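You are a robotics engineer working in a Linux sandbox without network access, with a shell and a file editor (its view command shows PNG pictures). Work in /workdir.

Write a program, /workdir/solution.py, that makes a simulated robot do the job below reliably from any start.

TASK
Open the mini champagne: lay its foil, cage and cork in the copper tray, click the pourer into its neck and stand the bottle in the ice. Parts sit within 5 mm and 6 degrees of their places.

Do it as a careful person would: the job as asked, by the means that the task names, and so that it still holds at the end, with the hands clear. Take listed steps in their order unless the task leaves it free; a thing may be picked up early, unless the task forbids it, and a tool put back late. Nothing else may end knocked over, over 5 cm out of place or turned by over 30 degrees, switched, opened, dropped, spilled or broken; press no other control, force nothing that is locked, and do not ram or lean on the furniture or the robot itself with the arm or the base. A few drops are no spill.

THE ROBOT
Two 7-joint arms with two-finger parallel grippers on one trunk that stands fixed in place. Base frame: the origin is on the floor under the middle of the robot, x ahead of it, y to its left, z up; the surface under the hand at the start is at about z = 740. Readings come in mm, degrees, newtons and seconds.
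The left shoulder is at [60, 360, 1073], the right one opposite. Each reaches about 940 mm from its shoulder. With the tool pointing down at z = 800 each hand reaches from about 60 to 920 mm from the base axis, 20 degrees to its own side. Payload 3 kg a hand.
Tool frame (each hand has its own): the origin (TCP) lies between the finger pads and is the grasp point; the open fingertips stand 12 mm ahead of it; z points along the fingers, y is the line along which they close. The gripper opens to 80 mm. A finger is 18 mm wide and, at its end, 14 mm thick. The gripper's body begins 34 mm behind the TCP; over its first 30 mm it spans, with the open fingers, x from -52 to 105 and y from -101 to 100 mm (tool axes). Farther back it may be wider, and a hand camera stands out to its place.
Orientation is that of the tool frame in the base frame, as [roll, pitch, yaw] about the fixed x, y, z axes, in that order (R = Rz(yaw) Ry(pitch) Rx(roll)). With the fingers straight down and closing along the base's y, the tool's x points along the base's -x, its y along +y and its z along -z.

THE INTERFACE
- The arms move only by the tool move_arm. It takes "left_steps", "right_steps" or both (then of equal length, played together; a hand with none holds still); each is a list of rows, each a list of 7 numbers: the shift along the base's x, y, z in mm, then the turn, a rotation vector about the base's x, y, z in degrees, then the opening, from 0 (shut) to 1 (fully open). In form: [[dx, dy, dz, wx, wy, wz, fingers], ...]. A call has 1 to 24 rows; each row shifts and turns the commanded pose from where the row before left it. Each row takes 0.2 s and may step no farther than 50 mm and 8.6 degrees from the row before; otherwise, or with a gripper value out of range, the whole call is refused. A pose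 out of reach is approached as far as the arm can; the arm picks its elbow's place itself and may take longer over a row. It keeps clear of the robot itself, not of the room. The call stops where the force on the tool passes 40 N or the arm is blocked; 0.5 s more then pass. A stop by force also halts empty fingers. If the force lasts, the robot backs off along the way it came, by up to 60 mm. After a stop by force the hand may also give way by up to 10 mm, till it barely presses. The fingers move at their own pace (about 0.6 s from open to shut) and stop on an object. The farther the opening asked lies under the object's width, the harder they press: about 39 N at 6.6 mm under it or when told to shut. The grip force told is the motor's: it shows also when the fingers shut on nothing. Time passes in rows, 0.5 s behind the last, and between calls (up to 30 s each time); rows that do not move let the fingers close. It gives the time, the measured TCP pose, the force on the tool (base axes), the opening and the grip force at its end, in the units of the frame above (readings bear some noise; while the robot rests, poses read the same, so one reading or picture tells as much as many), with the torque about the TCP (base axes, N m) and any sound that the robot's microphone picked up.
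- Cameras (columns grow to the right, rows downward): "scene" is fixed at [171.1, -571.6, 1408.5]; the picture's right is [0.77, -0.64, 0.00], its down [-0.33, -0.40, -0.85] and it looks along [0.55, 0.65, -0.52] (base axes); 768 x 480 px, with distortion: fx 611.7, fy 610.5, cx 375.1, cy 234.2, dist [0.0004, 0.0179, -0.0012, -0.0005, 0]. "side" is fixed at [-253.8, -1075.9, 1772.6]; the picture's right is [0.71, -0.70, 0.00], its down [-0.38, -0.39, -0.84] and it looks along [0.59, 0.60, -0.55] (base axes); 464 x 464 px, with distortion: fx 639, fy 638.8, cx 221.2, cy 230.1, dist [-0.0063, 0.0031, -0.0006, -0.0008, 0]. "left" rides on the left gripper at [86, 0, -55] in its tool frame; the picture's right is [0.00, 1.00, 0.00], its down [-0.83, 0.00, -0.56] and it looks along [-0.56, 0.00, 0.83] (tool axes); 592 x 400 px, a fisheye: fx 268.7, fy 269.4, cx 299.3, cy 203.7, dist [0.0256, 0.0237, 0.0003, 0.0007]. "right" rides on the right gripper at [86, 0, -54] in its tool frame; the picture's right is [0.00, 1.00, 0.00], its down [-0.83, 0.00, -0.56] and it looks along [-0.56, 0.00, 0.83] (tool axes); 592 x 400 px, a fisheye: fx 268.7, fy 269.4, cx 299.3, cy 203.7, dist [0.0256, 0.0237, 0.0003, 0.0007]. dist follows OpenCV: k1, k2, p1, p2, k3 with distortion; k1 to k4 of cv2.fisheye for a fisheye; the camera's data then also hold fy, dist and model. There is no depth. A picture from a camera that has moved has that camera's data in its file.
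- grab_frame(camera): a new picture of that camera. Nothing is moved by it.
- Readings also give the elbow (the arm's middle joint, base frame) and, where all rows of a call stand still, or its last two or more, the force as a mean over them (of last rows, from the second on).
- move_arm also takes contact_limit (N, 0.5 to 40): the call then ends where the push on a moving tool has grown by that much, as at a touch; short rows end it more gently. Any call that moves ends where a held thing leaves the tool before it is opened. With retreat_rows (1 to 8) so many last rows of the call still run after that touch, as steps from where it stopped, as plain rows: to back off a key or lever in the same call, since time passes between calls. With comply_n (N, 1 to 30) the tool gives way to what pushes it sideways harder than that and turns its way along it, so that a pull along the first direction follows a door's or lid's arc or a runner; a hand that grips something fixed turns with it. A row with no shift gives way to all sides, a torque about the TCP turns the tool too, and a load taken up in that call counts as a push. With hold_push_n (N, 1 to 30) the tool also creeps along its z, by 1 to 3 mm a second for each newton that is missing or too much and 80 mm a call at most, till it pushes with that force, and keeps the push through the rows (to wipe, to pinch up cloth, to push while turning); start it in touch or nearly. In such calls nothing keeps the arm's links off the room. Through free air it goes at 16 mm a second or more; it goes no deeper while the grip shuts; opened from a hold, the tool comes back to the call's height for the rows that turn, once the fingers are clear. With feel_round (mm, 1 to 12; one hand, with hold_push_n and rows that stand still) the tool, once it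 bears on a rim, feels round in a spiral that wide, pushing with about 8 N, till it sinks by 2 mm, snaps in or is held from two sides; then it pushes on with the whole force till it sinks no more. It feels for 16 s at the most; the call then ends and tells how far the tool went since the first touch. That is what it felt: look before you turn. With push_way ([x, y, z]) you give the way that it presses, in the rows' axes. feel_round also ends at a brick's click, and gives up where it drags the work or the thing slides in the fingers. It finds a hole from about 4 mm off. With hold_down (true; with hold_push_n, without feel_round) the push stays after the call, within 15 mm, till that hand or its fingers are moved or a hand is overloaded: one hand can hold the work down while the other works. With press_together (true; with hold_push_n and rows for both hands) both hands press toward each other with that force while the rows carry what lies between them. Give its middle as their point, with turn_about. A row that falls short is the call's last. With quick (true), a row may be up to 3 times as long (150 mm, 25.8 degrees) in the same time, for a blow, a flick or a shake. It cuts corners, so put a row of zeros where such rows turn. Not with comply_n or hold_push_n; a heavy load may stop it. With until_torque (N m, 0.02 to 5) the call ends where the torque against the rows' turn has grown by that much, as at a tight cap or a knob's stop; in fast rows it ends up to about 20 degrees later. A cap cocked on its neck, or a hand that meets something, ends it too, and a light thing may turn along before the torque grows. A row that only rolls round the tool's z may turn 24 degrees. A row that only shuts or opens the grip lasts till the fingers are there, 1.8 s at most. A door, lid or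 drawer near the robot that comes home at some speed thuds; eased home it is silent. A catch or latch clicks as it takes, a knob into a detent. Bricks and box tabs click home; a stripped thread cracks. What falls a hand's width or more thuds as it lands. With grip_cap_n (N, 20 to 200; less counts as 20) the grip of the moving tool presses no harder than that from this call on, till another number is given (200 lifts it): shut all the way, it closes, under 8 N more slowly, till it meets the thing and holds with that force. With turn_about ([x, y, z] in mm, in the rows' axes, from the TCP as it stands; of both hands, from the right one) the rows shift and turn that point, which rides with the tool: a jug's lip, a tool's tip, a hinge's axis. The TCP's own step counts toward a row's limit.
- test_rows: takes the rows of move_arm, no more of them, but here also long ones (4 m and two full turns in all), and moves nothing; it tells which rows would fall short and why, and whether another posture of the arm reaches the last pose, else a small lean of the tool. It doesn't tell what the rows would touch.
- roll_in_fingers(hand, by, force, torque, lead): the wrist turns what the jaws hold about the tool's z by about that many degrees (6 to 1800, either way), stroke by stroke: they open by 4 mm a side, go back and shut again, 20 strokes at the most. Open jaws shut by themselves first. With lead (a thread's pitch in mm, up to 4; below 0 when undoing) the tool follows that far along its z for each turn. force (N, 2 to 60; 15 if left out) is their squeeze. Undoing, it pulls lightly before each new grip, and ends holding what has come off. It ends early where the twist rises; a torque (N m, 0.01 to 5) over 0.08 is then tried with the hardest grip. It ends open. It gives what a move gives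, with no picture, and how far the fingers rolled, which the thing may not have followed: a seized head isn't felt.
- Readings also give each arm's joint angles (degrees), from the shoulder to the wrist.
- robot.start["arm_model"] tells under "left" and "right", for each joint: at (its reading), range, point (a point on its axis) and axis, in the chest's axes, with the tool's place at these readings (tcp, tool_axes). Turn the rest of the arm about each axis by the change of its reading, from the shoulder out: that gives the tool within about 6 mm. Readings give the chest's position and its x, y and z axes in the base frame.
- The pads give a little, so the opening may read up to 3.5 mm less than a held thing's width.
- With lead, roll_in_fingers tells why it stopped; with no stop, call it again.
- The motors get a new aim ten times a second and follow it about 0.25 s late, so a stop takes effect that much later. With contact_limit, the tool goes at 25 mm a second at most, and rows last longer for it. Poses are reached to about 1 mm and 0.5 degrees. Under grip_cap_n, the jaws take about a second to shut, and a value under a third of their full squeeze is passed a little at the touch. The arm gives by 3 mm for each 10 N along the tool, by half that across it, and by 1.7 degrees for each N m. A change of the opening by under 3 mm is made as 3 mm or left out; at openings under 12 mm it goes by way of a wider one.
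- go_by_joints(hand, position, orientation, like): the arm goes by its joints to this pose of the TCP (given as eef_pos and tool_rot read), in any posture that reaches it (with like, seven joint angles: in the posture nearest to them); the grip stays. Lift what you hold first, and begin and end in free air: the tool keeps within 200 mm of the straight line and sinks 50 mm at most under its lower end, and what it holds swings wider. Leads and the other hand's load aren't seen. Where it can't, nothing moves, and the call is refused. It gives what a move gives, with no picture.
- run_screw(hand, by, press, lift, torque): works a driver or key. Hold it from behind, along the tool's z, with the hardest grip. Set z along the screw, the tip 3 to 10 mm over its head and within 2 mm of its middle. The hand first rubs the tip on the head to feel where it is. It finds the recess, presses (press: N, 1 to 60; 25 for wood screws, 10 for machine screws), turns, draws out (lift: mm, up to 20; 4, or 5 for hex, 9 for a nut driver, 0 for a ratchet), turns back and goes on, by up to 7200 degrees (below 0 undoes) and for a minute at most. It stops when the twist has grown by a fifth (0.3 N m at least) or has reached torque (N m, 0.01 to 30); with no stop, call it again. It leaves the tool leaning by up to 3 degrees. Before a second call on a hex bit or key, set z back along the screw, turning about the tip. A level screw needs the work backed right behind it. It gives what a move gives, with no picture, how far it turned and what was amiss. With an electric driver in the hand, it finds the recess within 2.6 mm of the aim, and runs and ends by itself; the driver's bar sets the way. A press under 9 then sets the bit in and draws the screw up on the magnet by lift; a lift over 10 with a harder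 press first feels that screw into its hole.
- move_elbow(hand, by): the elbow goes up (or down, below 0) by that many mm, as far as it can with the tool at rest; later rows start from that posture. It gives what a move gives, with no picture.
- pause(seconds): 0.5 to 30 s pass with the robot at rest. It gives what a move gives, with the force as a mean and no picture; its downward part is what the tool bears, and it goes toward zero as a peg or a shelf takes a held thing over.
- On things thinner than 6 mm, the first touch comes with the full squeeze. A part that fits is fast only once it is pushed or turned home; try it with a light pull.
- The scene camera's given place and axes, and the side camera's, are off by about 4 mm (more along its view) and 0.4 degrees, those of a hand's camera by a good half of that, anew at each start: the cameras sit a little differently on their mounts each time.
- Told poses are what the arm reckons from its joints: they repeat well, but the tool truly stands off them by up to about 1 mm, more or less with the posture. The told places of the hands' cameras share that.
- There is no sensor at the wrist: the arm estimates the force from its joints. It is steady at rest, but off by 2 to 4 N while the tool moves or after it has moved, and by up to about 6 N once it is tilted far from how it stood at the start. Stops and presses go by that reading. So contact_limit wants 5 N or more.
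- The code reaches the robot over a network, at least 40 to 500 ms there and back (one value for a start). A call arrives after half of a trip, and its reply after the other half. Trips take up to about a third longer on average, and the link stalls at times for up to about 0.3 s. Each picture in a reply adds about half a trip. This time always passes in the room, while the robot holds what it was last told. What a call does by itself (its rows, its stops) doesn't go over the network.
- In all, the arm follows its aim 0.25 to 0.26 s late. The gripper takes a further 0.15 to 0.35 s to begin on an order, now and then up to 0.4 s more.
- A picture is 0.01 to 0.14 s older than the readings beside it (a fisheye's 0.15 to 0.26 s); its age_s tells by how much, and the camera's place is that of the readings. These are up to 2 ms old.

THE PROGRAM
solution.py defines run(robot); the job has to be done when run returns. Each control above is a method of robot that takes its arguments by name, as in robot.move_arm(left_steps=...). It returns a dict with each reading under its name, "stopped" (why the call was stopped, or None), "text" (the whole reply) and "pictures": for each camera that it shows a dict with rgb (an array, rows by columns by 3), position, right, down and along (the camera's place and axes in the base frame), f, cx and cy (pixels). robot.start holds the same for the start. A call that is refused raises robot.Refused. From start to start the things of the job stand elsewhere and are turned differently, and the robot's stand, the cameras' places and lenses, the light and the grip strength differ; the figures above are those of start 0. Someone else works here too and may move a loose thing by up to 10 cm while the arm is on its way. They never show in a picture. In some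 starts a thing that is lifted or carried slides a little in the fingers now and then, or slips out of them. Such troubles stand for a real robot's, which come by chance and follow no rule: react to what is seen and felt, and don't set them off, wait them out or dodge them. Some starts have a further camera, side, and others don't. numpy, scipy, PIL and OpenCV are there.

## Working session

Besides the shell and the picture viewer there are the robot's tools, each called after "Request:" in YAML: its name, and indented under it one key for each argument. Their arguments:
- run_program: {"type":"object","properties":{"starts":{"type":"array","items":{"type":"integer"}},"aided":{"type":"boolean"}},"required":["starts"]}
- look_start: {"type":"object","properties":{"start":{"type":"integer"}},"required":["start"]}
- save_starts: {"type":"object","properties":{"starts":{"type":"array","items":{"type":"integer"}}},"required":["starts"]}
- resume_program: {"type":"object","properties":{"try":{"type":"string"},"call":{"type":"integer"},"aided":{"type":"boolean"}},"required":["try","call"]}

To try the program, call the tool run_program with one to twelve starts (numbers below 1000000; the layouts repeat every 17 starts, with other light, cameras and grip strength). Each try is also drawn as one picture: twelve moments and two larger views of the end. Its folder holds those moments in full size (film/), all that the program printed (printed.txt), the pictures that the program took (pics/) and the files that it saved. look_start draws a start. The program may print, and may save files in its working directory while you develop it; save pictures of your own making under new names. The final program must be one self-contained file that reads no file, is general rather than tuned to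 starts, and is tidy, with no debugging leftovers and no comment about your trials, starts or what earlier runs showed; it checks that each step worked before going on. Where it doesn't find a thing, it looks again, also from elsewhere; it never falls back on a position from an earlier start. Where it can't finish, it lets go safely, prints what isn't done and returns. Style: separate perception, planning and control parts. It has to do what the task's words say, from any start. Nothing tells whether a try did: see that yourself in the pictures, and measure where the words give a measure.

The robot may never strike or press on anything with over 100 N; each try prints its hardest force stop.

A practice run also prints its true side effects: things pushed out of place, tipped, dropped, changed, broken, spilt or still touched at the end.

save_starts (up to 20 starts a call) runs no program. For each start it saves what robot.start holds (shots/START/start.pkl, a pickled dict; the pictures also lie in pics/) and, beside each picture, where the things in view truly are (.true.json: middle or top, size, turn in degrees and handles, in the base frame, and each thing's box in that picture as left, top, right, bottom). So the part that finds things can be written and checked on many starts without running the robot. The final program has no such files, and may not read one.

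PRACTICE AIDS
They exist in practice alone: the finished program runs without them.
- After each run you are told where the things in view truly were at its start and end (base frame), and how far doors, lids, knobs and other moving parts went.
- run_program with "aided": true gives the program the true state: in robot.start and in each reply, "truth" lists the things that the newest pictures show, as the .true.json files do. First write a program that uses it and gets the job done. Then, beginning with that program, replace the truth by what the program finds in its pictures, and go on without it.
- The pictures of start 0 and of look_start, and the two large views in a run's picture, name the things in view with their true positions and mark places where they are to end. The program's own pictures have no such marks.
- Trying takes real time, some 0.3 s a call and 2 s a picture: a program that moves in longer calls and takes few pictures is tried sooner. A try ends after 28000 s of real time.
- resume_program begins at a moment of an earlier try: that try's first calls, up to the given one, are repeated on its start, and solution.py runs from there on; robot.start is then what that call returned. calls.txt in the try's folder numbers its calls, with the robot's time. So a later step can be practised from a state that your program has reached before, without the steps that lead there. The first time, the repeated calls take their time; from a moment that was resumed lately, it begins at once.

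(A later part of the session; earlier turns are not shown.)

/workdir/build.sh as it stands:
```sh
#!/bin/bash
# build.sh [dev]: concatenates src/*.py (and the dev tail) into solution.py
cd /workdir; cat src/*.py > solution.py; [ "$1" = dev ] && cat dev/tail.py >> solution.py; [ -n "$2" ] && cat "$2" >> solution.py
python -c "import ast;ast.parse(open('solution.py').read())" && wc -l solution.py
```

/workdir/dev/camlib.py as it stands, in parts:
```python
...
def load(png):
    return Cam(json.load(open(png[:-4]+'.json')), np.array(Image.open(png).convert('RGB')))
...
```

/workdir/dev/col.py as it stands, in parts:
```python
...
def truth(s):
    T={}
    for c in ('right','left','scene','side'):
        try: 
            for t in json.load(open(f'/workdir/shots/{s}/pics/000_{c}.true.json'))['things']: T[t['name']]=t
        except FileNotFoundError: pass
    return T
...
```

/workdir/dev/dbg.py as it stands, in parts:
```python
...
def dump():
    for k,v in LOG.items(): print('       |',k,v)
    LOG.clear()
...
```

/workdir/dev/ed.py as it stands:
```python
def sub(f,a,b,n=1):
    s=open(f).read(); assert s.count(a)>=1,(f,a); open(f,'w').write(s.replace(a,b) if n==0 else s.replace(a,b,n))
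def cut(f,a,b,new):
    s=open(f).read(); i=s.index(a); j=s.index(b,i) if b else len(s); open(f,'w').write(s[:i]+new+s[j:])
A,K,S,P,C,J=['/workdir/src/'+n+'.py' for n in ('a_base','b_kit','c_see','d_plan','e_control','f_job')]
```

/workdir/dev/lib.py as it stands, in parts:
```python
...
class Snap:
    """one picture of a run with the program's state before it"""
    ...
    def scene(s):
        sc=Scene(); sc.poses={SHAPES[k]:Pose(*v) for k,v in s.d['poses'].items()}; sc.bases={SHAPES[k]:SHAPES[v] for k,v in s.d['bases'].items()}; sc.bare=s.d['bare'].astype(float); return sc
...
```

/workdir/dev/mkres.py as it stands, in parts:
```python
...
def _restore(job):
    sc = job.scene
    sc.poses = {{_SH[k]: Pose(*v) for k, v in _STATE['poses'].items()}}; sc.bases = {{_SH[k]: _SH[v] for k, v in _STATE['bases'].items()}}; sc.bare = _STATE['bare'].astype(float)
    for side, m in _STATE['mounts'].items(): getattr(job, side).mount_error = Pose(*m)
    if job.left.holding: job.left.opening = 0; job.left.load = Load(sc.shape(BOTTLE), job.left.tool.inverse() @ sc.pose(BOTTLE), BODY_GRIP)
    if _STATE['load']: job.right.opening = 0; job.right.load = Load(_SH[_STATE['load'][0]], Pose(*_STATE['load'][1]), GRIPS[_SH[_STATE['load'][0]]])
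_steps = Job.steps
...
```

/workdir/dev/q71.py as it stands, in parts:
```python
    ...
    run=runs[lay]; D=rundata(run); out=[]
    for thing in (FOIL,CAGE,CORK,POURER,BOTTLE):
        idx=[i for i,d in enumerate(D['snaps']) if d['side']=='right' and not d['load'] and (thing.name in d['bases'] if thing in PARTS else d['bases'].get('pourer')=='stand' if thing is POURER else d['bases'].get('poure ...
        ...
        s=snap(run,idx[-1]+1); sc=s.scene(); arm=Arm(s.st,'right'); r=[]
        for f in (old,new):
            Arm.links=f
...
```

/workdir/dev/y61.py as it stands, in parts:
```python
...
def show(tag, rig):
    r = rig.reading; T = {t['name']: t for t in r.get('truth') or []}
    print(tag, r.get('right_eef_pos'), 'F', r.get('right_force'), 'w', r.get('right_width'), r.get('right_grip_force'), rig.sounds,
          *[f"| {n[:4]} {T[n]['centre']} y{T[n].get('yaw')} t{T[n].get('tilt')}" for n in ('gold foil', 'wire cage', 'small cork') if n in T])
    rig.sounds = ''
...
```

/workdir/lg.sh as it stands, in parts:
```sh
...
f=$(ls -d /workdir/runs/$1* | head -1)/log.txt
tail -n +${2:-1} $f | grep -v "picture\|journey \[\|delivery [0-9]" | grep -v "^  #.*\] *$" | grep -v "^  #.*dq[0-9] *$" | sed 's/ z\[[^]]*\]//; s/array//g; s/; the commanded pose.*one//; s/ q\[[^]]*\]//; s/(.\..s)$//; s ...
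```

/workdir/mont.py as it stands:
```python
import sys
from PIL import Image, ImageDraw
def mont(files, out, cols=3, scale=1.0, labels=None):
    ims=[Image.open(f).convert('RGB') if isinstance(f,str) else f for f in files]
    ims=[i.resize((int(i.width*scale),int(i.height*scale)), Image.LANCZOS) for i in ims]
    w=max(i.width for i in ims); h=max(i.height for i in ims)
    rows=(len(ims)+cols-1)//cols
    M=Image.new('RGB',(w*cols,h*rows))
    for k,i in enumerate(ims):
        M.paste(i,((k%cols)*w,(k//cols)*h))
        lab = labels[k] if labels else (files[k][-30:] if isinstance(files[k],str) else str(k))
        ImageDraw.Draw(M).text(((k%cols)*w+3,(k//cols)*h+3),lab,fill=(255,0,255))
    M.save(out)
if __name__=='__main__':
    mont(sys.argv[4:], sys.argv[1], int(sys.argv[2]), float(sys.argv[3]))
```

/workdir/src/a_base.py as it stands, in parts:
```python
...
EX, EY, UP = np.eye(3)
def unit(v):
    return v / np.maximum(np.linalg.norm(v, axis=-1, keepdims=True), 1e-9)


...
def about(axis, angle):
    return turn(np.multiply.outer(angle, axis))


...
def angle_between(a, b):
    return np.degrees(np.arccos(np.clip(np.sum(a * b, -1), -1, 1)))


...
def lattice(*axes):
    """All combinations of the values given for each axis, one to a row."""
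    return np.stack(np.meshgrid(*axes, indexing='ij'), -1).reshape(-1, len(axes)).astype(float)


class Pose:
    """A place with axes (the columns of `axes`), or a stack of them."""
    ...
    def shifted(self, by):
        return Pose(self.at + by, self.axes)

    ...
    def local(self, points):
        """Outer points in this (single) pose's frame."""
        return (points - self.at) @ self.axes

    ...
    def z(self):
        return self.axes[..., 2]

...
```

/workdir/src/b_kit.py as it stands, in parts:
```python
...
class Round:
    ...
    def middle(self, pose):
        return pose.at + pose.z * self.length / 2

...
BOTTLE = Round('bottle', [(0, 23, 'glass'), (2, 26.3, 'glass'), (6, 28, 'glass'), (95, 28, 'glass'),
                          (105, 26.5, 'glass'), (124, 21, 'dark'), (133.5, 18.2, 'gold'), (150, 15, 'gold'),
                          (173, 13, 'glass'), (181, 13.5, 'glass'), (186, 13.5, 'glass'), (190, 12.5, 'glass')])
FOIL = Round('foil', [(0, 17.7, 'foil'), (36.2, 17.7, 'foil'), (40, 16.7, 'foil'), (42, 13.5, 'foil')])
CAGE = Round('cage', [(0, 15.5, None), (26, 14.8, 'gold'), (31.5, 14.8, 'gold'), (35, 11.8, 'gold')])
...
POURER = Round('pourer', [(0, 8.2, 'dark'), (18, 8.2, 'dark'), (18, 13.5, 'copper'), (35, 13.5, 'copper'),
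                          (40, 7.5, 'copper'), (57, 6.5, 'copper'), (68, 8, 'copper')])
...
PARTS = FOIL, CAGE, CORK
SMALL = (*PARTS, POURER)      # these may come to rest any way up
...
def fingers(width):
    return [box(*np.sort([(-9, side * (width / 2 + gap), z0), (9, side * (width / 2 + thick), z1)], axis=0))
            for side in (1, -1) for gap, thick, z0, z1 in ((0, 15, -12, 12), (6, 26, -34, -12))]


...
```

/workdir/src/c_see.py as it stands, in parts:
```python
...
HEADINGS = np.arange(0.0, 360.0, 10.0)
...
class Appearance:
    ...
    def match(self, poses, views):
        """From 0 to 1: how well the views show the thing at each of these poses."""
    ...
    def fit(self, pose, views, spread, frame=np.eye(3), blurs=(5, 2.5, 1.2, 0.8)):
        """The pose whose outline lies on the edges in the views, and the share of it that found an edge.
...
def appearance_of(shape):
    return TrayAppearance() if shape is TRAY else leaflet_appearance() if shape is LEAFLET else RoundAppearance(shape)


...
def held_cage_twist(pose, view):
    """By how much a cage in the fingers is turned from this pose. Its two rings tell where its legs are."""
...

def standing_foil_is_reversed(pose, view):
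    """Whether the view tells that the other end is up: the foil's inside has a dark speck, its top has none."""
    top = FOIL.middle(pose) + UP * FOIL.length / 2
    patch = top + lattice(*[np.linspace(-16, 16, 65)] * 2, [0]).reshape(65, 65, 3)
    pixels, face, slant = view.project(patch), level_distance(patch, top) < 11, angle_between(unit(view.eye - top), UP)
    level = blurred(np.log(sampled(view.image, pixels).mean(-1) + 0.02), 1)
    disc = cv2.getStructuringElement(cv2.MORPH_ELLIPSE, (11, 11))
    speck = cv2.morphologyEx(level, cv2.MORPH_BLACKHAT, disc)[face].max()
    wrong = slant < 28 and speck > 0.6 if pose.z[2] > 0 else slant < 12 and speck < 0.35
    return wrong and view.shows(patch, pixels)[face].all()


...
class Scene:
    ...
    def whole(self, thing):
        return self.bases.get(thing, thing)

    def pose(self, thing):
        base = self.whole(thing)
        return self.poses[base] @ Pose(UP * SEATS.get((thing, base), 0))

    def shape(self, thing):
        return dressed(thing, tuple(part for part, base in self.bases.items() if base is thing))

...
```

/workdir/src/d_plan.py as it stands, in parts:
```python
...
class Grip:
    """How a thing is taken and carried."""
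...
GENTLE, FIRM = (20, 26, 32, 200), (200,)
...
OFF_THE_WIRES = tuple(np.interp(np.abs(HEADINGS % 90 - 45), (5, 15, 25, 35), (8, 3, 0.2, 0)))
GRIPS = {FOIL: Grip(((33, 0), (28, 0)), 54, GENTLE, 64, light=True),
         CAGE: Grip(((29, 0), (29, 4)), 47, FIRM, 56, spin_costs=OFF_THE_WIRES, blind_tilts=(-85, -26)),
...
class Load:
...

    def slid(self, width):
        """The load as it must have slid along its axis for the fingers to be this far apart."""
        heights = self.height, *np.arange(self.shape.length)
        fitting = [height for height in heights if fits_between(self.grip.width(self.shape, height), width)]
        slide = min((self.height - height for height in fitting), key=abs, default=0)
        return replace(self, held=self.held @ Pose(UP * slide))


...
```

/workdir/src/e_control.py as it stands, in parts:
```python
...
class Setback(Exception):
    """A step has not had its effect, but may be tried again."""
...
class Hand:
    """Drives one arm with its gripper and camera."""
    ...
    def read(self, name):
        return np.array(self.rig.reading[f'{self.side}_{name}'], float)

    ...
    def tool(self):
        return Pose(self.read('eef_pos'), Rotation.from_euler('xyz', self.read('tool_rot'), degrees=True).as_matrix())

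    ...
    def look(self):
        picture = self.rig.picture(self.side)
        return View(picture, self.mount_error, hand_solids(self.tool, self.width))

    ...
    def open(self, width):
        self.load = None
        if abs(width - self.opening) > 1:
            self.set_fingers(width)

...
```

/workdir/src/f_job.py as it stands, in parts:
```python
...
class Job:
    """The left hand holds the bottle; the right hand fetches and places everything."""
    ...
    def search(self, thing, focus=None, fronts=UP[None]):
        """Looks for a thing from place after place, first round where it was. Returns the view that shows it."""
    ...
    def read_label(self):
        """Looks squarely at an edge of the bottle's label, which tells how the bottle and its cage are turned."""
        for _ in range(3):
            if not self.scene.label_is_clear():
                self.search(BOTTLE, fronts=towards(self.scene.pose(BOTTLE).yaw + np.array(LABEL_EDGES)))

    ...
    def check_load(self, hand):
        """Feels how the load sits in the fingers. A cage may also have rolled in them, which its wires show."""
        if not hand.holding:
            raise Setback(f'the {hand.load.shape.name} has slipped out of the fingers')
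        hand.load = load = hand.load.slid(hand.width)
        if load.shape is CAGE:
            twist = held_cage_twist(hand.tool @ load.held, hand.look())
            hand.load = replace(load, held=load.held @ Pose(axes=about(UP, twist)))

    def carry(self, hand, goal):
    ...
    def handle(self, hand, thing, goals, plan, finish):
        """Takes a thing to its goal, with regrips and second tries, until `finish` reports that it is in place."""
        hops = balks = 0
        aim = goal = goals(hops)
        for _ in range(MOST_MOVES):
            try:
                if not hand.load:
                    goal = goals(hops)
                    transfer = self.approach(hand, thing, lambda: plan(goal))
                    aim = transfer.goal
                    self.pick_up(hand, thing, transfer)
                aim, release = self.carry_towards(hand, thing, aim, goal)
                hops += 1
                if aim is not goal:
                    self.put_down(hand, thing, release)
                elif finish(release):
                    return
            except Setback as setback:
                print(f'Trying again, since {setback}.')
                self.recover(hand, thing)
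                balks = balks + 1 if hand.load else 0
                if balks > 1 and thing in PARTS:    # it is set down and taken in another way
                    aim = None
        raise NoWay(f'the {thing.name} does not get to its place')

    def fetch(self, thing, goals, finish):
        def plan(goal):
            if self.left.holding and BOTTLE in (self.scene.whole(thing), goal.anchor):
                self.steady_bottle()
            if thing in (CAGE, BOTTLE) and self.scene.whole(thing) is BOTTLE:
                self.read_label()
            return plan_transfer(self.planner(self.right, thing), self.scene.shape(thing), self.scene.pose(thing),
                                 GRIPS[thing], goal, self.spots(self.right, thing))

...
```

```bash
cd /workdir/dev && export OMP_NUM_THREADS=1 OPENBLAS_NUM_THREADS=1 && cat > x70.py <<'E'
exec(open('lib.py').read())
import re
out=[]
for f in sorted(glob.glob('/workdir/runs/0[4-8]*/snaps.pkl')):
    a,b=map(int,re.search(r'(\d+)_start(\d+)',f).groups())
    try: D=pickle.load(open(f,'rb'))
    except Exception as e: continue
    for d in D['snaps']:
        if d['load'] and d['load'][0]=='pourer' and 'pourer' in d['truth'] and d['reading']['right_width']>8: out.append(((a,b),d,D['start']))
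pickle.dump(out,open('/tmp/pourer_snaps.pkl','wb')); print(len(out))
E
python3 x70.py; cat > x71.py <<'E'
exec(open('lib.py').read())
def held_pourer(pose, tool, view):
    appearance, closing = appearance_of(POURER), tool.axes[:, 1]
    slides, swings = lattice(np.arange(-30, 24.1, 1.5), (0, -6, 6, -12, 12)).T
    guesses = Pose(tool.at, about(closing, swings)) @ pose.shifted(np.outer(slides, pose.z) - tool.at)
    matches = appearance.match(guesses, [view]) - np.abs(slides) / 400 - np.abs(swings) / 200
    frame = np.stack([unit(np.cross(closing, pose.z)), closing, pose.z], 1)
    seen, support = appearance.fit(guesses[matches.argmax()], [view], (1.5, 0.4, 3, 1, 3, 0.001), frame)
    return seen, support, appearance.match(seen[None], [view])[0], guesses[matches.argmax()]
if __name__=='__main__':
  E=[]
  for k,(run,d,st) in enumerate(pickle.load(open('/tmp/pourer_snaps.pkl','rb'))):
    s=Snap(d,st); pose=s.tool@s.held; t=s.truth['pourer']; c=np.array(t['centre'],float)
    seen,sup,m,g=held_pourer(pose,s.tool,s.view)
    loc=lambda p: s.tool.axes.T@(POURER.middle(p)-c)
    print(k,run,d['n'],f"t{angle_between(s.tool.z,-UP):.0f} w{s.width}",'prior',loc(pose).round(1),'seen',loc(seen).round(1),f"tilt {angle_between(seen.z,UP):.1f}/{t.get('tilt')} sup {sup:.2f} m {m:.2f}")
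    E.append([*loc(pose),*loc(seen)])
  E=np.array(E); print(np.median(E,0),np.percentile(np.abs(E),90,axis=0))
E
python3 x71.py > /tmp/x71.txt; tail -1 /tmp/x71.txt; awk 'NR%3==0' /tmp/x71.txt | cut -c1-150
```

```text
134
[ 0.19 -0.01 -0.9  -0.15  0.1   0.23] [1.15 0.76 6.3  1.57 1.07 1.25]
2 (40, 113) 134 t0 w25.5 prior [ 0.3 -0.2  1. ] seen [-0.2  1.3 -0.2] tilt 1.2/1 sup 0.96 m 0.89
5 (40, 117) 128 t1 w25.5 prior [-0.4  0.3 -0.3] seen [-0.6 -0.4  0.2] tilt 1.7/1 sup 1.07 m 0.98
8 (40, 121) 132 t0 w25.7 prior [ 0.8 -0.3 -0. ] seen [ 0.6 -0.4 -0.1] tilt 0.8/0 sup 1.06 m 0.97
11 (48, 113) 183 t0 w25.6 prior [ 1.5  0.2 -0. ] seen [ 0.4  1.3 -1.1] tilt 1.9/2 sup 0.99 m 0.87
14 (48, 122) 188 t0 w25.6 prior [ 1.1 -0.7  0.1] seen [ 0.7 -1.   0.1] tilt 0.6/0 sup 1.01 m 0.86
17 (50, 113) 159 t0 w25.5 prior [ 0.6  0.1 -2.2] seen [ 0.3  1.7 -0.2] tilt 1.8/0 sup 1.03 m 0.89
20 (50, 128) 216 t0 w25.4 prior [-0.3 -0.2 -1.2] seen [ 0.8 -0.7 -1.2] tilt 2.4/1 sup 0.99 m 0.89
23 (50, 131) 185 t0 w25.6 prior [0.4 0.3 0.1] seen [ 0.4  0.3 -0.9] tilt 2.0/1 sup 0.97 m 0.89
26 (55, 130) 156 t0 w25.6 prior [1.1 0.1 0.1] seen [ 0.5  0.9 -0.1] tilt 3.1/1 sup 0.96 m 0.95
29 (55, 134) 184 t0 w25.8 prior [-0.3 -0.   0. ] seen [-0.3 -0.2 -0.3] tilt 0.4/0 sup 0.94 m 0.82
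32 (56, 116) 78 t0 w25.5 prior [-0.9 -0.2 -1.1] seen [-1.9 -0.5  0.6] tilt 0.4/0 sup 0.98 m 0.93
35 (56, 116) 87 t0 w25.5 prior [-0.5  0.4 -1. ] seen [-1.2  0.2  0.8] tilt 0.5/0 sup 0.97 m 0.94
38 (56, 116) 97 t0 w25.5 prior [ 0.  0. -1.] seen [-0.4 -0.1  0.5] tilt 0.9/0 sup 1.01 m 0.88
41 (56, 116) 107 t0 w25.5 prior [ 0.1  0.7 -1.2] seen [ 0.3  0.4 -0.1] tilt 1.6/0 sup 1.01 m 0.91
44 (56, 116) 117 t0 w25.5 prior [ 0.4 -0.1 -2.4] seen [-0.2  0.2  0.5] tilt 0.2/0 sup 0.99 m 0.88
47 (56, 116) 126 t0 w25.5 prior [ 0.5  0.1 -2.7] seen [0.3 0.1 0.5] tilt 0.5/0 sup 1.00 m 0.89
50 (56, 116) 136 t1 w25.5 prior [-0.3  0.3 -2. ] seen [-0.5  0.4  1.2] tilt 0.9/1 sup 0.99 m 0.92
53 (56, 116) 146 t0 w25.3 prior [-0.1  0.4 -5.7] seen [-0.5  0.2  0.5] tilt 0.5/0 sup 0.93 m 0.90
56 (56, 116) 156 t0 w25.3 prior [ 0.  -0.  -5.9] seen [-0.4  0.1  1. ] tilt 0.6/0 sup 0.95 m 0.91
59 (56, 116) 165 t0 w25.3 prior [ 0.7 -0.3 -5.8] seen [0.3 0.2 0.8] tilt 0.5/0 sup 0.94 m 0.89
62 (56, 116) 175 t0 w25.3 prior [-0.5 -0.2 -5.7] seen [-0.7  0.   1. ] tilt 0.1/0 sup 0.96 m 0.90
65 (56, 116) 185 t0 w25.3 prior [-0.2 -0.1 -6.3] seen [-0.2 -0.3  0.2] tilt 0.1/0 sup 0.97 m 0.92
68 (56, 116) 195 t1 w25.3 prior [ 0.6 -0.3 -5.9] seen [ 0.2 -0.   0.7] tilt 0.6/0 sup 0.94 m 0.90
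71 (56, 116) 204 t1 w25.3 prior [ 0.3  0.  -5.9] seen [-0.2  0.1  0.6] tilt 0.7/1 sup 0.95 m 0.93
74 (57, 146) 180 t0 w25.4 prior [-0.9 -0.4  0.4] seen [-2.4 -0.5  1.8] tilt 2.3/1 sup 0.84 m 0.90
77 (60, 142) 160 t0 w25.5 prior [-0.9  0.6 -0.2] seen [-0.7  0.3 -0.4] tilt 1.4/0 sup 1.07 m 0.93
80 (61, 156) 164 t0 w25.6 prior [-0.5  0.7 -0.6] seen [ 0.8  0.3 -1.5] tilt 2.3/0 sup 1.00 m 0.86
83 (61, 165) 212 t1 w25.6 prior [ 0.5 -0.2 -1.9] seen [ 0.5 -0.3  0. ] tilt 0.6/1 sup 0.98 m 0.94
86 (62, 156) 244 t0 w25.6 prior [0.3 0.4 0.3] seen [ 0.  -0.4 -1. ] tilt 1.9/0 sup 1.01 m 0.97
89 (62, 163) 213 t0 w25.5 prior [0.7 0.5 0.9] seen [ 1.1  1.  -0. ] tilt 1.4/0 sup 1.02 m 0.89
92 (62, 175) 208 t7 w25.8 prior [ 0.7  0.6 -1. ] seen [-0.7  0.7  1. ] tilt 1.3/0 sup 0.94 m 0.98
95 (63, 169) 244 t0 w25.8 prior [ 1.3 -0.   0.2] seen [-0.3  0.7  1.8] tilt 4.2/1 sup 0.78 m 0.75
98 (63, 172) 192 t7 w25.4 prior [0.6 0.1 0.1] seen [-0.9  1.   1.2] tilt 2.4/0 sup 0.89 m 1.00
101 (64, 178) 166 t7 w25.7 prior [-0.4 -0.  -0.1] seen [-1.7  0.5  1. ] tilt 0.9/0 sup 0.97 m 0.97
104 (64, 181) 178 t0 w25.8 prior [-0.2 -0.3  0.7] seen [ 0.8  1.4 -1.1] tilt 2.7/2 sup 1.04 m 0.96
107 (64, 184) 173 t0 w25.5 prior [ 2.   1.1 -0. ] seen [ 2.4  1.2 -0.2] tilt 1.7/0 sup 0.94 m 0.90
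110 (77, 147) 186 t0 w25.4 prior [ 1.  -0.1 -0.7] seen [ 0.9 -0.4  1.1] tilt 2.7/1 sup 0.77 m 0.63
113 (77, 196) 189 t0 w25.8 prior [-0.1  0.   1.2] seen [-1.   1.7  0.6] tilt 3.0/2 sup 0.88 m 0.93
116 (77, 199) 192 t0 w25.5 prior [-1.   0.1 -1. ] seen [-0.   0.3 -1.6] tilt 1.4/0 sup 0.98 m 0.95
119 (80, 202) 171 t7 w25.2 prior [ 0.3 -0.3 -3.2] seen [ 0.6 -0.1  0.2] tilt 0.1/0 sup 0.99 m 0.88
122 (80, 205) 169 t0 w16.7 prior [  0.9  -0.1 -20.7] seen [-0.5 -0.   1.1] tilt 1.1/0 sup 0.97 m 0.80
125 (80, 205) 187 t0 w16.5 prior [  0.   -0.3 -12.9] seen [-0.2  0.2  1.5] tilt 1.1/2 sup 1.00 m 0.84
128 (80, 205) 207 t1 w16.5 prior [  0.2  -0.7 -13.4] seen [-0.1 -0.1  0.7] tilt 1.2/1 sup 0.98 m 0.87
131 (80, 205) 234 t0 w16.3 prior [ -0.4  -0.6 -12.3] seen [-0.4 -0.1  1.1] tilt 0.4/1 sup 1.03 m 0.84
[ 0.19 -0.01 -0.9  -0.15  0.1   0.23] [1.15 0.76 6.3  1.57 1.07 1.25]
```

```bash
cd /workdir/dev && export OMP_NUM_THREADS=1 OPENBLAS_NUM_THREADS=1 && cat > e_.py <<'E'
from ed import *
sub(S,'''def standing_foil_is_reversed(''','''def held_pourer_slide(pose, view):
    """How far the pourer in the fingers has slid along its axis from this pose; zero if the view does not tell."""
    appearance, guesses = appearance_of(POURER), pose.shifted(np.outer(np.arange(-30, 25, 1.5), pose.z))
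    best = guesses[appearance.match(guesses, [view]).argmax()]
    seen, support = appearance.fit(best, [view], (1, 1, 3, 2, 2, 0.001), pose.axes)
    return pose.local(seen.at)[2] if support > 0.6 else 0.0


def standing_foil_is_reversed(''')
sub(J,'''        """Feels how the load sits in the fingers. A cage may also have rolled in them, which its wires show."""
        if not hand.holding:
            raise Setback(f'the {hand.load.shape.name} has slipped out of the fingers')
        hand.load = load = hand.load.slid(hand.width)
        if load.shape is CAGE:
            twist = held_cage_twist(hand.tool @ load.held, hand.look())
            hand.load = replace(load, held=load.held @ Pose(axes=about(UP, twist)))
''','''        """Feels how the load sits in the fingers, and looks how far a pourer has slid or a cage has rolled."""
        if not hand.holding:
            raise Setback(f'the {hand.load.shape.name} has slipped out of the fingers')
        if hand.load.shape is POURER:
            hand.load = hand.load.shifted(held_pourer_slide(hand.tool @ hand.load.held, hand.look()))
        hand.load = load = hand.load.slid(hand.width)
        if load.shape is CAGE:
            twist = held_cage_twist(hand.tool @ load.held, hand.look())
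            hand.load = replace(load, held=load.held @ Pose(axes=about(UP, twist)))
''')
sub(P,'''        slide = min((self.height - height for height in fitting), key=abs, default=0)
        return replace(self, held=self.held @ Pose(UP * slide))
''','''        return self.shifted(min((self.height - height for height in fitting), key=abs, default=0))
''')
sub(P,'''    def slid(self, width):''','''    def shifted(self, slide):
        return replace(self, held=self.held @ Pose(UP * slide))

    def slid(self, width):''')
sub(P,'''GRIPS = {FOIL: Grip(((33, 0), (28, 0)), 54, GENTLE, 64, light=True),''','''# A finger over the cage's loop would hook the foil on it.
OFF_THE_LOOP = tuple(np.interp(np.abs(HEADINGS % 180 - 90), (30, 50, 70), (0, 0.7, 3)))
GRIPS = {FOIL: Grip(((33, 0), (28, 0)), 54, GENTLE, 64, spin_costs=OFF_THE_LOOP, light=True),''')
sub(J,"if thing in (CAGE, BOTTLE) and self.scene.whole(thing) is BOTTLE:","if thing in (FOIL, CAGE, BOTTLE) and self.scene.whole(thing) is BOTTLE:")
sub(J,"if balks > 1 and thing in PARTS: ","if balks > 1 and thing in SMALL: ")
sub(J,"which tells how the bottle and its cage are turned","which tells how the bottle and its cage are turned")
E
python3 e_.py; cat > x72.py <<'E'
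exec(open('lib.py').read())
E=[]
for k,(run,d,st) in enumerate(pickle.load(open('/tmp/pourer_snaps.pkl','rb'))):
    s=Snap(d,st); pose=s.tool@s.held; t=s.truth['pourer']; c=np.array(t['centre'],float)
    sl=held_pourer_slide(pose,s.view); E.append((pose.z@(POURER.middle(pose)-c)+sl,sl==0))
E=np.array(E); print(np.sort(E[:,0])[[0,1,2,3,60,-4,-3,-2,-1]],E[:,1].sum())
E
python3 x72.py; sed -i 's/for thing in (FOIL,CAGE,CORK,POURER,BOTTLE)/for thing in (FOIL,)/; s/for f in (old,new)/for f in (new,)/; s/r.append(.None. if t is None else f"{t.cost:.1f}/r.append("None" if t is None else f"rel {wrap(bearing(t.pick.axes[:,1])-90-pose.yaw):.0f} h {wrap(bearing(t.pick.axes[:,1])-90):.0f} {t.cost:.1f}/' q71.py; (timeout 560 python3 q71.py 0 > /tmp/q0.txt 2>&1 &  timeout 560 python3 q71.py 1 > /tmp/q1.txt 2>&1; wait); cat /tmp/q0.txt /tmp/q1.txt | sort -n; cat mkres.py yr.py
```

```text
[-1.46 -1.42 -1.29 -1.27 -0.36  1.06  1.11  1.15  1.29] 1.0
0  (63, 170)  foil rel 120 h -80 1.2
1  (63, 171)  foil rel -120 h 40 1.6
2  (66, 189)  foil rel -70 h -30 1.2
3  (63, 156)  foil rel -110 h 90 0.5
4  (77, 191)  foil rel 120 h -80 1.3
5  (62, 175)  foil rel -120 h -10 0.7
6  (63, 159)  foil rel 80 h -30 0.6
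7  (77, 194)  foil rel -120 h -160 0.4
8  (77, 195)  foil rel -60 h -60 0.6
9  (77, 196)  foil rel 110 h 20 1.5
10  (77, 197)  foil rel -120 h -0 0.6
11  (77, 198)  foil rel 60 h 10 0.7
12  (77, 199)  foil rel -80 h 40 0.8
13  (64, 183)  foil rel -90 h 90 0.6
14  (64, 184)  foil rel 120 h -40 0.8
15  (64, 185)  foil rel 120 h -10 0.9
16  (55, 135)  foil rel 100 h -170 0.4
# mkres.py run start snap body.py : writes dev/yr.py, which restores the program's state before that picture and then runs body(job)
exec(open('lib.py').read())
import base64,zlib
run,st,i=map(int,sys.argv[1:4]); D=rundata((run,st)); d=D['snaps'][i-1]
mounts={s['side']:s['mount'] for s in D['snaps'][2:]}
state=dict(poses=d['poses'],bases=d['bases'],bare=d['bare'],mounts=mounts,load=d['load'],arm={k:D['start'][k] for k in ('arm_model','chest position','chest axes')})
blob=base64.b85encode(zlib.compress(pickle.dumps(state))).decode()
open('yr.py','w').write(f'''
import base64, zlib
_STATE = _pk.loads(zlib.decompress(base64.b85decode({blob!r})))
_SH = {{t.name: t for t in (TRAY, LEAFLET, STAND, BOTTLE, FOIL, CAGE, CORK, POURER)}}
def _restore(job):
    sc = job.scene
    sc.poses = {{_SH[k]: Pose(*v) for k, v in _STATE['poses'].items()}}; sc.bases = {{_SH[k]: _SH[v] for k, v in _STATE['bases'].items()}}; sc.bare = _STATE['bare'].astype(float)
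    for side, m in _STATE['mounts'].items(): getattr(job, side).mount_error = Pose(*m)
    if job.left.holding: job.left.opening = 0; job.left.load = Load(sc.shape(BOTTLE), job.left.tool.inverse() @ sc.pose(BOTTLE), BODY_GRIP)
    if _STATE['load']: job.right.opening = 0; job.right.load = Load(_SH[_STATE['load'][0]], Pose(*_STATE['load'][1]), GRIPS[_SH[_STATE['load'][0]]])
_steps = Job.steps
'''+open(sys.argv[4]).read())
print('resume at call',d['n'])

import base64, zlib
_STATE = _pk.loads(zlib.decompress(base64.b85decode('c%03f3v?9K8Gz@tlM@iiDTpWnqEH?c3}_W7VHRT<N`y8*E65`($%YMXvN5|Us89rq@>mpPL7^3uVktdHEuQv(6lTR2%G39Q!zpmYiXbnoNHROyd*|Mnz4M+;+H?A!h&yxd-0y$f|G#%;b|2=}{C+s4%KTK{WS}k<564sRBbTTTJ&;Ovu5GBPdthLBMXWwNu%;oJs1DVu4Of-dhbv;W@kD(?MIyC2l?<poQ^|tbO4Ma_s+4L>mC!R&kEO<^`j*nAY-1`?kPK8N9;ge$OPH!5sijL$E1RT;r^byNHzo^2{il>lq-HKH>9T6sD^(x-Yf13(s26V;GoT`^YJ0<D!4znY@R34DiL})jrR<}rNXMlmqxalV{L_(x_6lt~b{zH5*7E{|1s_XVJLM`D1ju<5*cA<js-odU%7)pf61%KiJ-FZGxhsNk_SDKL?47<fO~2c|Tl>z7r1SsWFl1Xcrzt*`w057G2I7fOZKaEzhu2>%tsA;1IP&N-r$66&mv22U!mt4S)?B*h#8Yz39*vBTM`-O%8fI}j){~zZOC+LU7e$jhOI|wAby4t7Q`T0FcxhU2&GCB^k6r7nXy^4;FP~q1UW)XQe>*$6PuTOv4i^v3`;k;|X>4(Mbe}Z;XuF<OpuKR{fKCrp$Av?qCq2t{8!a50LkAWX#f6%qAI$zTrzlqytB$&;*>mNdy)&;{7Ht1epXcP~W+8tDz14hr&b?Q)?{G#M(z$Wf`i>{0Yf6`G8d6YLd<Qxf*5mdQpWQV4*yUdob7h6sFmr|7CvUyEvD@*|V%ivYt|Bzc&6~qsob|&Ox-1J0e*UWkw@#?_t>)meg=?cnUKOrq2W=Vk(s?0N+UwCvr`s2IN5@h>-2QI2ebcXMSG0S|hSPiANfhl){9skD$NOCQhegd;{e3QKPMz>}_Jb!E1>=uAyK&RWS?R|cCf>88!duPq9*2g0^X&m?_`cG~JzqR41g0<DUK;yEnpiya)En$a(y0lXdz^gjJ>l@Cs^N2%pA`;mIa{;1-`B#LU6cA;F8fgEw)68#rI!z3H5-zFnITjRlYCvQp*~!niVTP+xtXDQ8z+yg7zmC!B$?_#WJ#N6SJLjR80enKF3FRJP}vqx{!46#{~w|i{Ey<t_*Q6wX$tzY3Owneg4qk|p<mCaU_atB1bGA}>znP&w{xT~74l*`@IB%7I^<`!g90{V`VysOaH9e(gu_8HErja|*v%rpY#^<`18EstW48`(aecn**6@iD{liJNEVrC)9@h`t$cEA~x-Tc&zzt|wwLX6ZTE&)S13X^^Y)1A2H=_x<qXv36d$?a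;K(=gR8{l>tSi0+^`~qP$+m=r1VC@br0Mpd0q94O;$8wQoJJGHq;j|aq)(khgExMV!(y!$XK6HlLqYdyJ-vezMZ)ds_y4mJ(4>(FP|7_o2P264X3^#-2JdE}Mw<&B6Y-g}5+8Lf(LY>(z%vQk_AMjSQWgSLNJ;mTu2f7=xsi_IWUGcQWCK6BahRe?ECM-T|r)kTE*d~drhGUKcn83?URZ4|ZW-@lG3m&mExSt(Y$II%N+I1>H(FX(DI2*Rcu!pNWbWVlaa)HR;4=r?RUz2}<4hFb=gst#qd<uos2~AiFmk4uo6||2hV(lCsqLMTb$4=-b{W_P;mJWBB*%m$+`-&#IhaK3m?7Z1!kg!M?j^W%S0E90nC<qkfgtrLj$l_sXbtB|NC&-RO1DoX9!$C)eF~S|_I@*y9kp$e#HqmJ)x;tqNZjWa@*~nhjfvv(!Y?{^vCE#{=Z#IHs(SQavO>;)JPB*}<^!(sCAYunFD~khThO-8^1@Fx^!}0K>;j~Pt%@#Oqf}8MOWCNV!LA!M~XJnM4UY48a-fYh3^a7pD=V&ag8qS;9o^UTVXJqF>&Vv@jYC;`2ea0~qE+1AniT7q}aNd&Npp8->yNTl90jJG(j-gSdWGF?puFpE$o6Q*wH&z!gqhtWeB|0w8m~Icx<O^p5yoJy61p$_(2sA3LP+)O)gll+za1H~^wzHs(#-}md7)K{~CLcI&4=*6%p~Fc$;{?z6gmawkSTma=LxF=1S7v=-c7|v2g&S?gZa2We<j}VUy4xM;d9aC4vouO#P+fA1OaR45r-Ks0v>uL3!dUQMmd<2pQnc`^bbW)M`rief@efzgAgyT|Ve!;cd(#9QRyb#P#;?<J%cqSr2M}DPGel`e<+T-X9B^keO<!RNI7gFseFJF+_g>Sy%!cp`h6fOwVQA8F?XJZ#;W88jlY(IwhfT8{Z5L_I6u|0>>2z*0PBW&hGeK656h<utiai~rSip9k5vGGhk4J2VqjL8G3}xB36KwdI!Z)#$JsVmcU_9V7O2+`Jxlwby&AvT%2K+CJ?`kL;)A2-SJ>X3WnwP9<fOg9O@wPV&gyq^Tnqq}(S;o4@oX${;+7-B+)q;-j89TVa2O6AVjG^aod11XQS5Q`fzM#J5EN4J@^@L|I+~oZLPI0sec9SdxO$J?gxUmb6a5s8Jr(?D(GX}$fHDH18Fg=4}%@*+Z9+k#7Y?Lv`Ht;MczzW4^Pj0l>>x($c2H1?d>DndgMX0<ZzP-N*IF0(r##yhi18~)56%V+24cO@+x>jNs{h5oc=@<?l&S;iXM#FiyXJ9G!n5#Jk=30)<sPx<eAG=r3DjY>!F~poF;J_sJ5|;%t4(@6=cn^ZNu&VWh+imE%I*;hu_JZe)mUAv>3JlC}sJbH4IaF%^-SyQQ35RMjhAhK$&JhlumQp$#u-O1d(&=25*;`KQa8r5Fg$-CTUCF%zR^e0@+$(|sXfQoAIG|_o(Dtbg*xJ3E;>70Beh^c&@5xX!t-~{bO~Wl4+-8AQO}lSlDExrb{@pXJ-@nt86Pst?as}2$`2C)27A6+lwlWm{+6|}_5Dusu&_{)9w`_{~HqVK!#!am>#Lco94rVT#$)Kw`iD>vo16RXm<gj|fce1d?Qegdt&w~}s4qQB(;V7Eq6ACjM-h0Bi?3!(6(cG>*y0m)?ib|2;!Hkv7GmPPhi*LGKvYTv8CpX!w6B~w*bxm~}VMus$lbz{4;b0<rt?6cwNjQ8kY^7V^c5GldSR?X;XJir%pH#cUSqHWnb;@HyVHQP^x!h8zJ`*?7O>ieR&r@Ez8H-R<ZjXRWH%+>%HyoFFipd+E%`MZ|bp5>p(gGHkYzCGsm~R0aHeR9Wyy1XO6YypXC+=Bt2dpg|KipGSs65f|k9?`tWS}bsILJ)e1lMoCc+PVVX%V&BXH9VQQpgI2yQzTLX#MUlK(`1^$tJq`qR;B~41CsM4+jf1+>qrD2b-LX6|S3}LpL{rX~){a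;bNXYoKoR-bPHTYaK_GX_*^M(I5J&P6g$(=N=q27((T}YP0?_h(lR)K*Xf8)vYSEFb5D@D92>&vmcg?IIsu1t_(k?4UlVJnP2k`3M8j2Xzh9w_uWoy7;~IgY7B?*V$x(qC`TlnkS5RrMZ{B~u|F#ZF_PlVzi60*osqxYir#DLM?PG+p$;sZu*)n0-r+qiV_SlL^y}Qo1O?bP_Jw?ZdjFEoVsZXD&Ww%LFYVRIK{4OL=Up*`0s^?;AWS5tzG`08PPr80br>QlouFTk3;Q0%I5k2?LX$G9J-H%PL{;FIW`p%#s#Ro-UW8tDbx11>#vID;Q2DZ2TcHdtPKUX9jkEafIdRvrcEI8MB`Hmui+1fdj)3X8iGZv~$jZ3nj`Wn^2h2TSZO{_8;CHxIPF`-0iTB@%Y>``{6vHOnkVtUX!#dUx9xQ!U>dDF*jit9Fs!Ra?20CG?a25wbF3{FtH6pO)uZ*A-J;EB;;;F?hFtS}r3j+U-`SpCYU7{njK>e)$Yd=`HQJNFHCq43$TXWw*CJ6kn_I6M0We0CZhAq;;;R$ZIWv<!~Z7{9>-Xy20!`)E#&Jb>LYr)(XN^<uF8P!$w(b&1y8@P&F-3?`<kXHfHl9kDNKe~Bsai|R1GnitH#XYZ@RgU?>9UI2{bLUXI*nvI&uxew9>!U*Bj7!^6Xe5)v&fBDF~NB(xqXru6cdF;I&mrjY&3wJ+V&VQE@rE_zmH%1CSM9uGRSp0eKZC{AOxmVumu)klqC~Pi$bMyIUwyVw3xprOeZ+QGhQ8==^WX(dpw<sKF+WP62Bkn|3AIW_4_n$q#A6yO3-Fr?Hf-}dycX5l1nnzvWSL}G@Em6`w2%6^MBp;7fSB6z9mm&!#*+fMhn#&8OW2f9#jUzLaN0CVuCStK@d1!7}_mJifQMm5*lV`3k8K9Gq8v0qiAK9E!PFGjgvOy~tAkiY5QI<V;LfqErAu-s!`wozBJ;Y$Ay-!T-`|sC4PK-lmq%S(Doy6eyPt=?ggZ)u%h9g`4zw;}y-JDrz_snu=o*dMgd*K|4r-;<4T8qM)PRO{q{!8NOg-@Z>N!Omn(Z7E`$_+owkCfo%sFqn(MVfiL9Fs~QlS+EE@j|Tnu2~?dwkvPcOl>wLRr;Bqmo3_|S`?m~IOETid%p+$b|!z@w^v(q^?@TDxAZUi6*xO!&Y&mW2#CUx{_BeNwEG%eeXi%)@w<oL4svPuhO^RNr-;&#yVNVt)dvTM=5_t73|!r3*DYs%{gEj2M-vz|Pn$1|Ua<d3QNm}5=^A;R$fn4f$QvV(kJ3>slP2IP5ZPzWA8DADDHwu?!_4_3`BkW)A=$nn5{@TssEfs`6V<U=HNAzM>yR#z_93|Pb#zIx4eC$kx6ZXhEo_LTrC-=1)Ih(1{{eE{i;@')))
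_SH = {t.name: t for t in (TRAY, LEAFLET, STAND, BOTTLE, FOIL, CAGE, CORK, POURER)}
def _restore(job):
    sc = job.scene
    sc.poses = {_SH[k]: Pose(*v) for k, v in _STATE['poses'].items()}; sc.bases = {_SH[k]: _SH[v] for k, v in _STATE['bases'].items()}; sc.bare = _STATE['bare'].astype(float)
    for side, m in _STATE['mounts'].items(): getattr(job, side).mount_error = Pose(*m)
    if job.left.holding: job.left.opening = 0; job.left.load = Load(sc.shape(BOTTLE), job.left.tool.inverse() @ sc.pose(BOTTLE), BODY_GRIP)
    if _STATE['load']: job.right.opening = 0; job.right.load = Load(_SH[_STATE['load'][0]], Pose(*_STATE['load'][1]), GRIPS[_SH[_STATE['load'][0]]])
_steps = Job.steps
def _new(self):
    _restore(self)
    return [('find', lambda: self.search(CORK))] + _steps(self)[5:]
Job.steps = _new
```

```bash
cd /workdir/dev && export OMP_NUM_THREADS=1 OPENBLAS_NUM_THREADS=1 && cat > b2.py <<'E'
def _new(self):
    _restore(self)
    return _steps(self)[6:7]
Job.steps = _new
E
cat > b3.py <<'E'
_ph = Hand.press_home; _cnt = [0]
def _ph2(self, forces):
    _cnt[0] += 1
    return _ph(self, forces) if _cnt[0] > 2 else False
Hand.press_home = _ph2
def _new(self):
    _restore(self)
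    return _steps(self)[6:7]
Job.steps = _new
E
python3 mkres.py 80 205 29 b2.py; cd ..; ./build.sh dev dev/yr.py
```

```text
resume at call 181
2610 solution.py
```

Request:
resume_program:
  try: "080_start205"
  call: 181
  aided: true

```text
start 205: the program ran to its end; ended at 398 s after 20 calls; force stops 0; side effects: mini is still touched; picture: runs/082_start205/film.png
truly, at the start (base frame, mm): chiller tray middle [824.0, -166.0, 788.0], turned -68.0 degrees; mini champagne bottle middle [768.0, 147.0, 835.0], turned 167.0 degrees; gold foil middle [768.0, 147.0, 932.0], turned 167.0 degrees; copper pourer middle [635.0, -90.0, 777.0], turned -90.0 degrees
truly, at the end (base frame, mm): chiller tray middle [824.0, -166.0, 788.0], turned -68.0 degrees; mini champagne bottle middle [627.0, 77.0, 835.0], turned 156.0 degrees; gold foil middle [871.0, -191.0, 765.0], turned 121.0 degrees; wire cage middle [881.0, -244.0, 761.0], turned -69.0 degrees; small cork middle [814.0, -240.0, 761.0], turned -95.0 degrees; copper pourer middle [627.0, 77.0, 946.0], turned -85.0 degrees
The job is done.
calls 19 pictures 4 cpu 1s time 397s
rss 181
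SCORE foil 1.1/z765/t0 cage 1.9/z761/t0 cork 2.0/z761/t180 bottle 260.7/z835/t0 yaws -1 -136 pourer z946
```

```bash
cd /workdir/dev && export OMP_NUM_THREADS=1 OPENBLAS_NUM_THREADS=1 && python3 mkres.py 80 205 27 b3.py; cd ..; ./build.sh dev dev/yr.py
```

```text
resume at call 169
2615 solution.py
```

Request:
resume_program:
  try: "080_start205"
  call: 169
  aided: true

```text
start 205: the program ran to its end; ended at 436 s after 58 calls; force stops 0; side effects: mini is still touched; picture: runs/083_start205/film.png
truly, at the start (base frame, mm): chiller tray middle [824.0, -166.0, 788.0], turned -68.0 degrees; mini champagne bottle middle [768.0, 147.0, 835.0], turned 167.0 degrees; gold foil middle [768.0, 147.0, 932.0], turned 167.0 degrees; copper pourer middle [635.0, -90.0, 777.0], turned -90.0 degrees
truly, at the end (base frame, mm): chiller tray middle [824.0, -166.0, 788.0], turned -68.0 degrees; mini champagne bottle middle [627.0, 77.0, 836.0], turned 155.0 degrees; gold foil middle [871.0, -191.0, 765.0], turned 121.0 degrees; wire cage middle [881.0, -244.0, 761.0], turned -69.0 degrees; small cork middle [814.0, -240.0, 761.0], turned -95.0 degrees; copper pourer middle [629.0, 75.0, 947.0], turned -97.0 degrees
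Trying again, since the pourer did not click.
Trying again, since the pourer did not click.
The job is done.
calls 57 pictures 11 cpu 8s time 436s
rss 210
SCORE foil 1.1/z765/t0 cage 1.9/z761/t0 cork 2.0/z761/t180 bottle 260.7/z836/t2 yaws -1 -137 pourer z947
```

```bash
cd /workdir && cat runs/083_start205/log.txt | sed 's/q\[[^]]*\]//; s/the commanded pose.*//; s/the force on the tool changed by as much as was asked/touch/' | cut -c1-170 | head -120
```

```text
    delivery 1 (0.1s)
  #1 340s r 1  [626.5  76.1 991.6] h130 t0 l0 F[ 0.8 -0.2 -1. ] w16.7/33   
  #3 picture 1 right
    confirm bottle True [627.6  76.3 739.7] y155.3 z[ 0. -0.  1.] ERR [ 0.6 -0.8 -0.3] yaw 0.3 tilt 0.0/0 (0.1s)
  #5 picture 2 right
    delivery 1 (0.0s)
  #6 345s r 1  [ 627.5   76.6 1012.9] h130 t-0 l0 F[1.5 1.2 0.2] w16.7/33   
  #8 picture 3 right
    confirm bottle True [627.3  76.2 739.8] y155.3 z[0. 0. 1.] ERR [ 0.4 -0.8 -0.2] yaw 0.3 tilt 0.1/0 (0.2s)
  #10 picture 4 right
    carry [627.6  76.2 971. ] h130 t0 l0 (1.4s)
  #11 350s r 4 {'contact_limit': 7.0} [627.2  76.1 995.2] h130 t0 l0 F[-0.2  0.9 -0.8] w16.7/33   
  #12 355s r 20 {'contact_limit': 5} [627.5  76.3 971.6] h130 t0 l0 F[0.2 0.5 1.4] w16.7/33   stopped in row 20 (right hand): touch; 
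    lower -1.4 (0.0s)
  #13 356s r 3 {'contact_limit': 7.0} [627.7  76.2 986.3] h130 t0 l0 F[ 0.8  0.9 -1.4] w16.7/33   
    delivery 1 (0.0s)
  #14 357s r 1  [ 627.6   75.8 1013.5] h130 t-0 l0 F[ 1.4  0.2 -0.5] w16.7/33   
  #16 picture 5 right
    confirm bottle True [627.4  76.1 739.8] y155.3 z[0. 0. 1.] ERR [ 0.5 -0.9 -0.2] yaw 0.3 tilt 0.1/0 (0.2s)
  #18 picture 6 right
    carry [627.6  76.2 971.1] h130 t0 l0 (0.4s)
  #19 362s r 4 {'contact_limit': 7.0} [627.5  75.9 994.4] h130 t-0 l0 F[ 1.4 -0.2  1.7] w16.7/32   
  #20 366s r 19 {'contact_limit': 5} [627.9  76.1 972.2] h130 t-0 l0 F[-0.3  1.1  0.3] w16.7/32   
    lower -0.9 (0.0s)
  #21 368s r 3 {'contact_limit': 7.0} [627.6  76.3 987.4] h130 t-0 l0 F[ 2.  -0.5 -1.5] w16.7/33   
    delivery raised NoWay('there is no clear way to put down the pourer') (0.0s)
    carry raised NoWay('there is no clear way to put down the pourer') (0.0s)
    delivery raised NoWay('there is no clear way to put down the pourer') (0.0s)
    carry raised NoWay('there is no clear way to put down the pourer') (0.0s)
    delivery raised NoWay('there is no clear way to put down the pourer') (0.0s)
    carry raised NoWay('there is no clear way to put down the pourer') (0.0s)
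    delivery 16 (0.9s)
    !! pourer SLID in right by [-3.  -1.1  0.5] now [ 651. -296.  799.] yaw -127.0 tilt 7
  #22 376s r 16  [ 649.5 -300.1  823.9] h90 t-0 l-0 F[1.  1.5 1.4] w16.5/33   
  #24 picture 7 right
  #25 378s r 1  [ 650.5 -300.4  822.6] h90 t-0 l0 F[-0.6  1.6  0.7] w16.5/33   
    carry [ 650.  -300.   797.9] h90 t0 l0 (1.0s)
  #26 379s r 1 {'contact_limit': 7.0} [ 649.1 -299.1  820.5] h90 t0 l-0 F[0.5 0.7 0.9] w16.5/34   
  #27 384s r 20 {'contact_limit': 5} [ 649.7 -299.9  798.9] h90 t-0 l-0 F[ 0.5 -0.6  4. ] w16.5/33   
    lower 1.0 (0.0s)
  #28 385s r 1  [ 649.5 -299.9  798.9] h90 t-0 l-0 F[ 1.2 -0.3  0.3] w42.6/0   
  #29 387s r 5  [ 648.9 -299.9  846.5] h90 t-0 l-0 F[ 1.7 -0.6 -0.9] w42.6/0   
  #31 picture 8 right
    confirm pourer True [ 652.5 -291.9  740. ] y-30.0 z[-0. -0.  1.] ERR [-0.5  0.1  0. ] yaw 97.0 tilt 0.0/0 (0.2s)
  #32 390s l 14 {'contact_limit': 5} [628.8  71.2 822. ] h110 t-90 l0 F[-3.6 -3.3  2.3] w54.1/33   stopped in row 3 (left hand): touch; 
    lower 15.0 (0.0s)
  #33 391s l 1  [629.   71.6 822.2] h110 t-90 l0 F[-4.  -3.5  1.9] w54.1/33   
    journey [1] (0.0s)
  #34 393s r 1  [ 652.8 -291.1  828.2] h90 t-0 l-0 F[ 0.5  0.8 -1. ] w42.6/0   
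  #36 picture 9 right
    confirm pourer True [ 652.3 -292.   740. ] y-30.0 z[0. 0. 1.] ERR [-0.7 -0.   0. ] yaw 97.0 tilt 0.0/0 (0.1s)
    approach pourer cost 0.3 pick [ 652.3 -292.   778. ] h90 t-0 l0 anchor bottle (1.1s)
  #37 397s r 11 {'contact_limit': 7.0} [ 652.7 -291.6  777.3] h90 t-0 l-0 F[0.6 1.2 1.1] w42.6/0   
  #38 399s r 1 {'grip_cap_n': 200} [ 652.6 -291.7  777.2] h90 t-0 l-0 F[0.8 1.2 0.9] w25.6/33   
  #39 400s r 1 {'grip_cap_n': 200} [ 652.6 -291.7  777.2] h90 t-0 l-0 F[0.7 1.3 0.8] w25.6/33   
    !! pourer MOVED by [ 0.  0. 46.] now [ 653. -292.  820.] yaw -127.0 tilt 0
  #40 403s r 12  [ 652.3 -291.9  823.6] h90 t-0 l-0 F[ 0.7 -1.1  0.1] w25.6/33   
    delivery 12 (0.1s)
  #41 406s r 12  [627.   77.  991.5] h120 t0 l-0 F[0.8 0.4 1.5] w25.6/33   
  #43 picture 10 right
    confirm bottle True [627.   76.  739.8] y155.3 z[ 0. -0.  1.] ERR [ 0.3  0.  -1.2] yaw 0.3 tilt 0.2/3 (0.2s)
  #45 picture 11 right
    carry [627.6  76.  950. ] h120 t0 l0 (0.4s)
  #46 411s r 4 {'contact_limit': 7.0} [627.5  76.3 973.5] h120 t0 l0 F[1.  0.2 0.4] w25.6/33   
  #47 413s r 19 {'contact_limit': 5} [627.7  77.2 968.6] h120 t0 l0 F[ 2.8 -0.4  1.4] w25.6/33   stopped in row 8 (right hand): touch; 
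  #48 415s r 15 {'contact_limit': 5} [628.4  76.2 968.2] h120 t0 l0 F[ 2.1 -0.5  0.6] w25.6/32   stopped in row 5 (right hand): touch; 
    lower 16.2 (0.0s)
  #49 422s r 10 {'hold_push_n': 8, 'feel_round': 6} [629.   74.7 950.6] h120 t0 l-0 F[2.5 0.2 1.5] w25.6/33   stopped in row 10 (right hand): it sank and bears again, or 
  #50 425s r 10 {'hold_push_n': 14} [629.4  76.  950.3] h120 t0 l-0 F[ 0.9 -1.2 13.9] w25.6/33   
  #51 428s r 10 {'hold_push_n': 21} [629.2  76.6 949.1] h120 t0 l-0 F[-2.6 -1.4 20.4] w25.6/33    heard: snap
  #52 429s r 3  [628.8  76.5 949. ] h120 t0 l-0 F[-2.2 -0.6 16.2] w25.6/33   
  #53 430s r 3  [628.7  76.1 949. ] h120 t-0 l-1 F[-0.4 -1.6 10.9] w25.6/33   
  #54 431s r 3  [628.9  75.4 949.2] h120 t-0 l-1 F[ 1.5 -0.8  5.3] w25.6/33   
  #55 433s r 3  [629.2  75.3 949.2] h120 t0 l0 F[-0.4 -0.6 -2.1] w25.6/33   
  #56 434s r 1  [629.   74.3 950.5] h120 t0 l0 F[ 1.5  0.6 -0.7] w42.8/0   
  #57 436s r 5  [628.8  74.7 999.5] h120 t0 l0 F[ 1.6 -0.6  1. ] w42.8/0   
SCORE foil 1.1/z765/t0 cage 1.9/z761/t0 cork 2.0/z761/t180 bottle 260.7/z836/t2 yaws -1 -137 pourer z947
```

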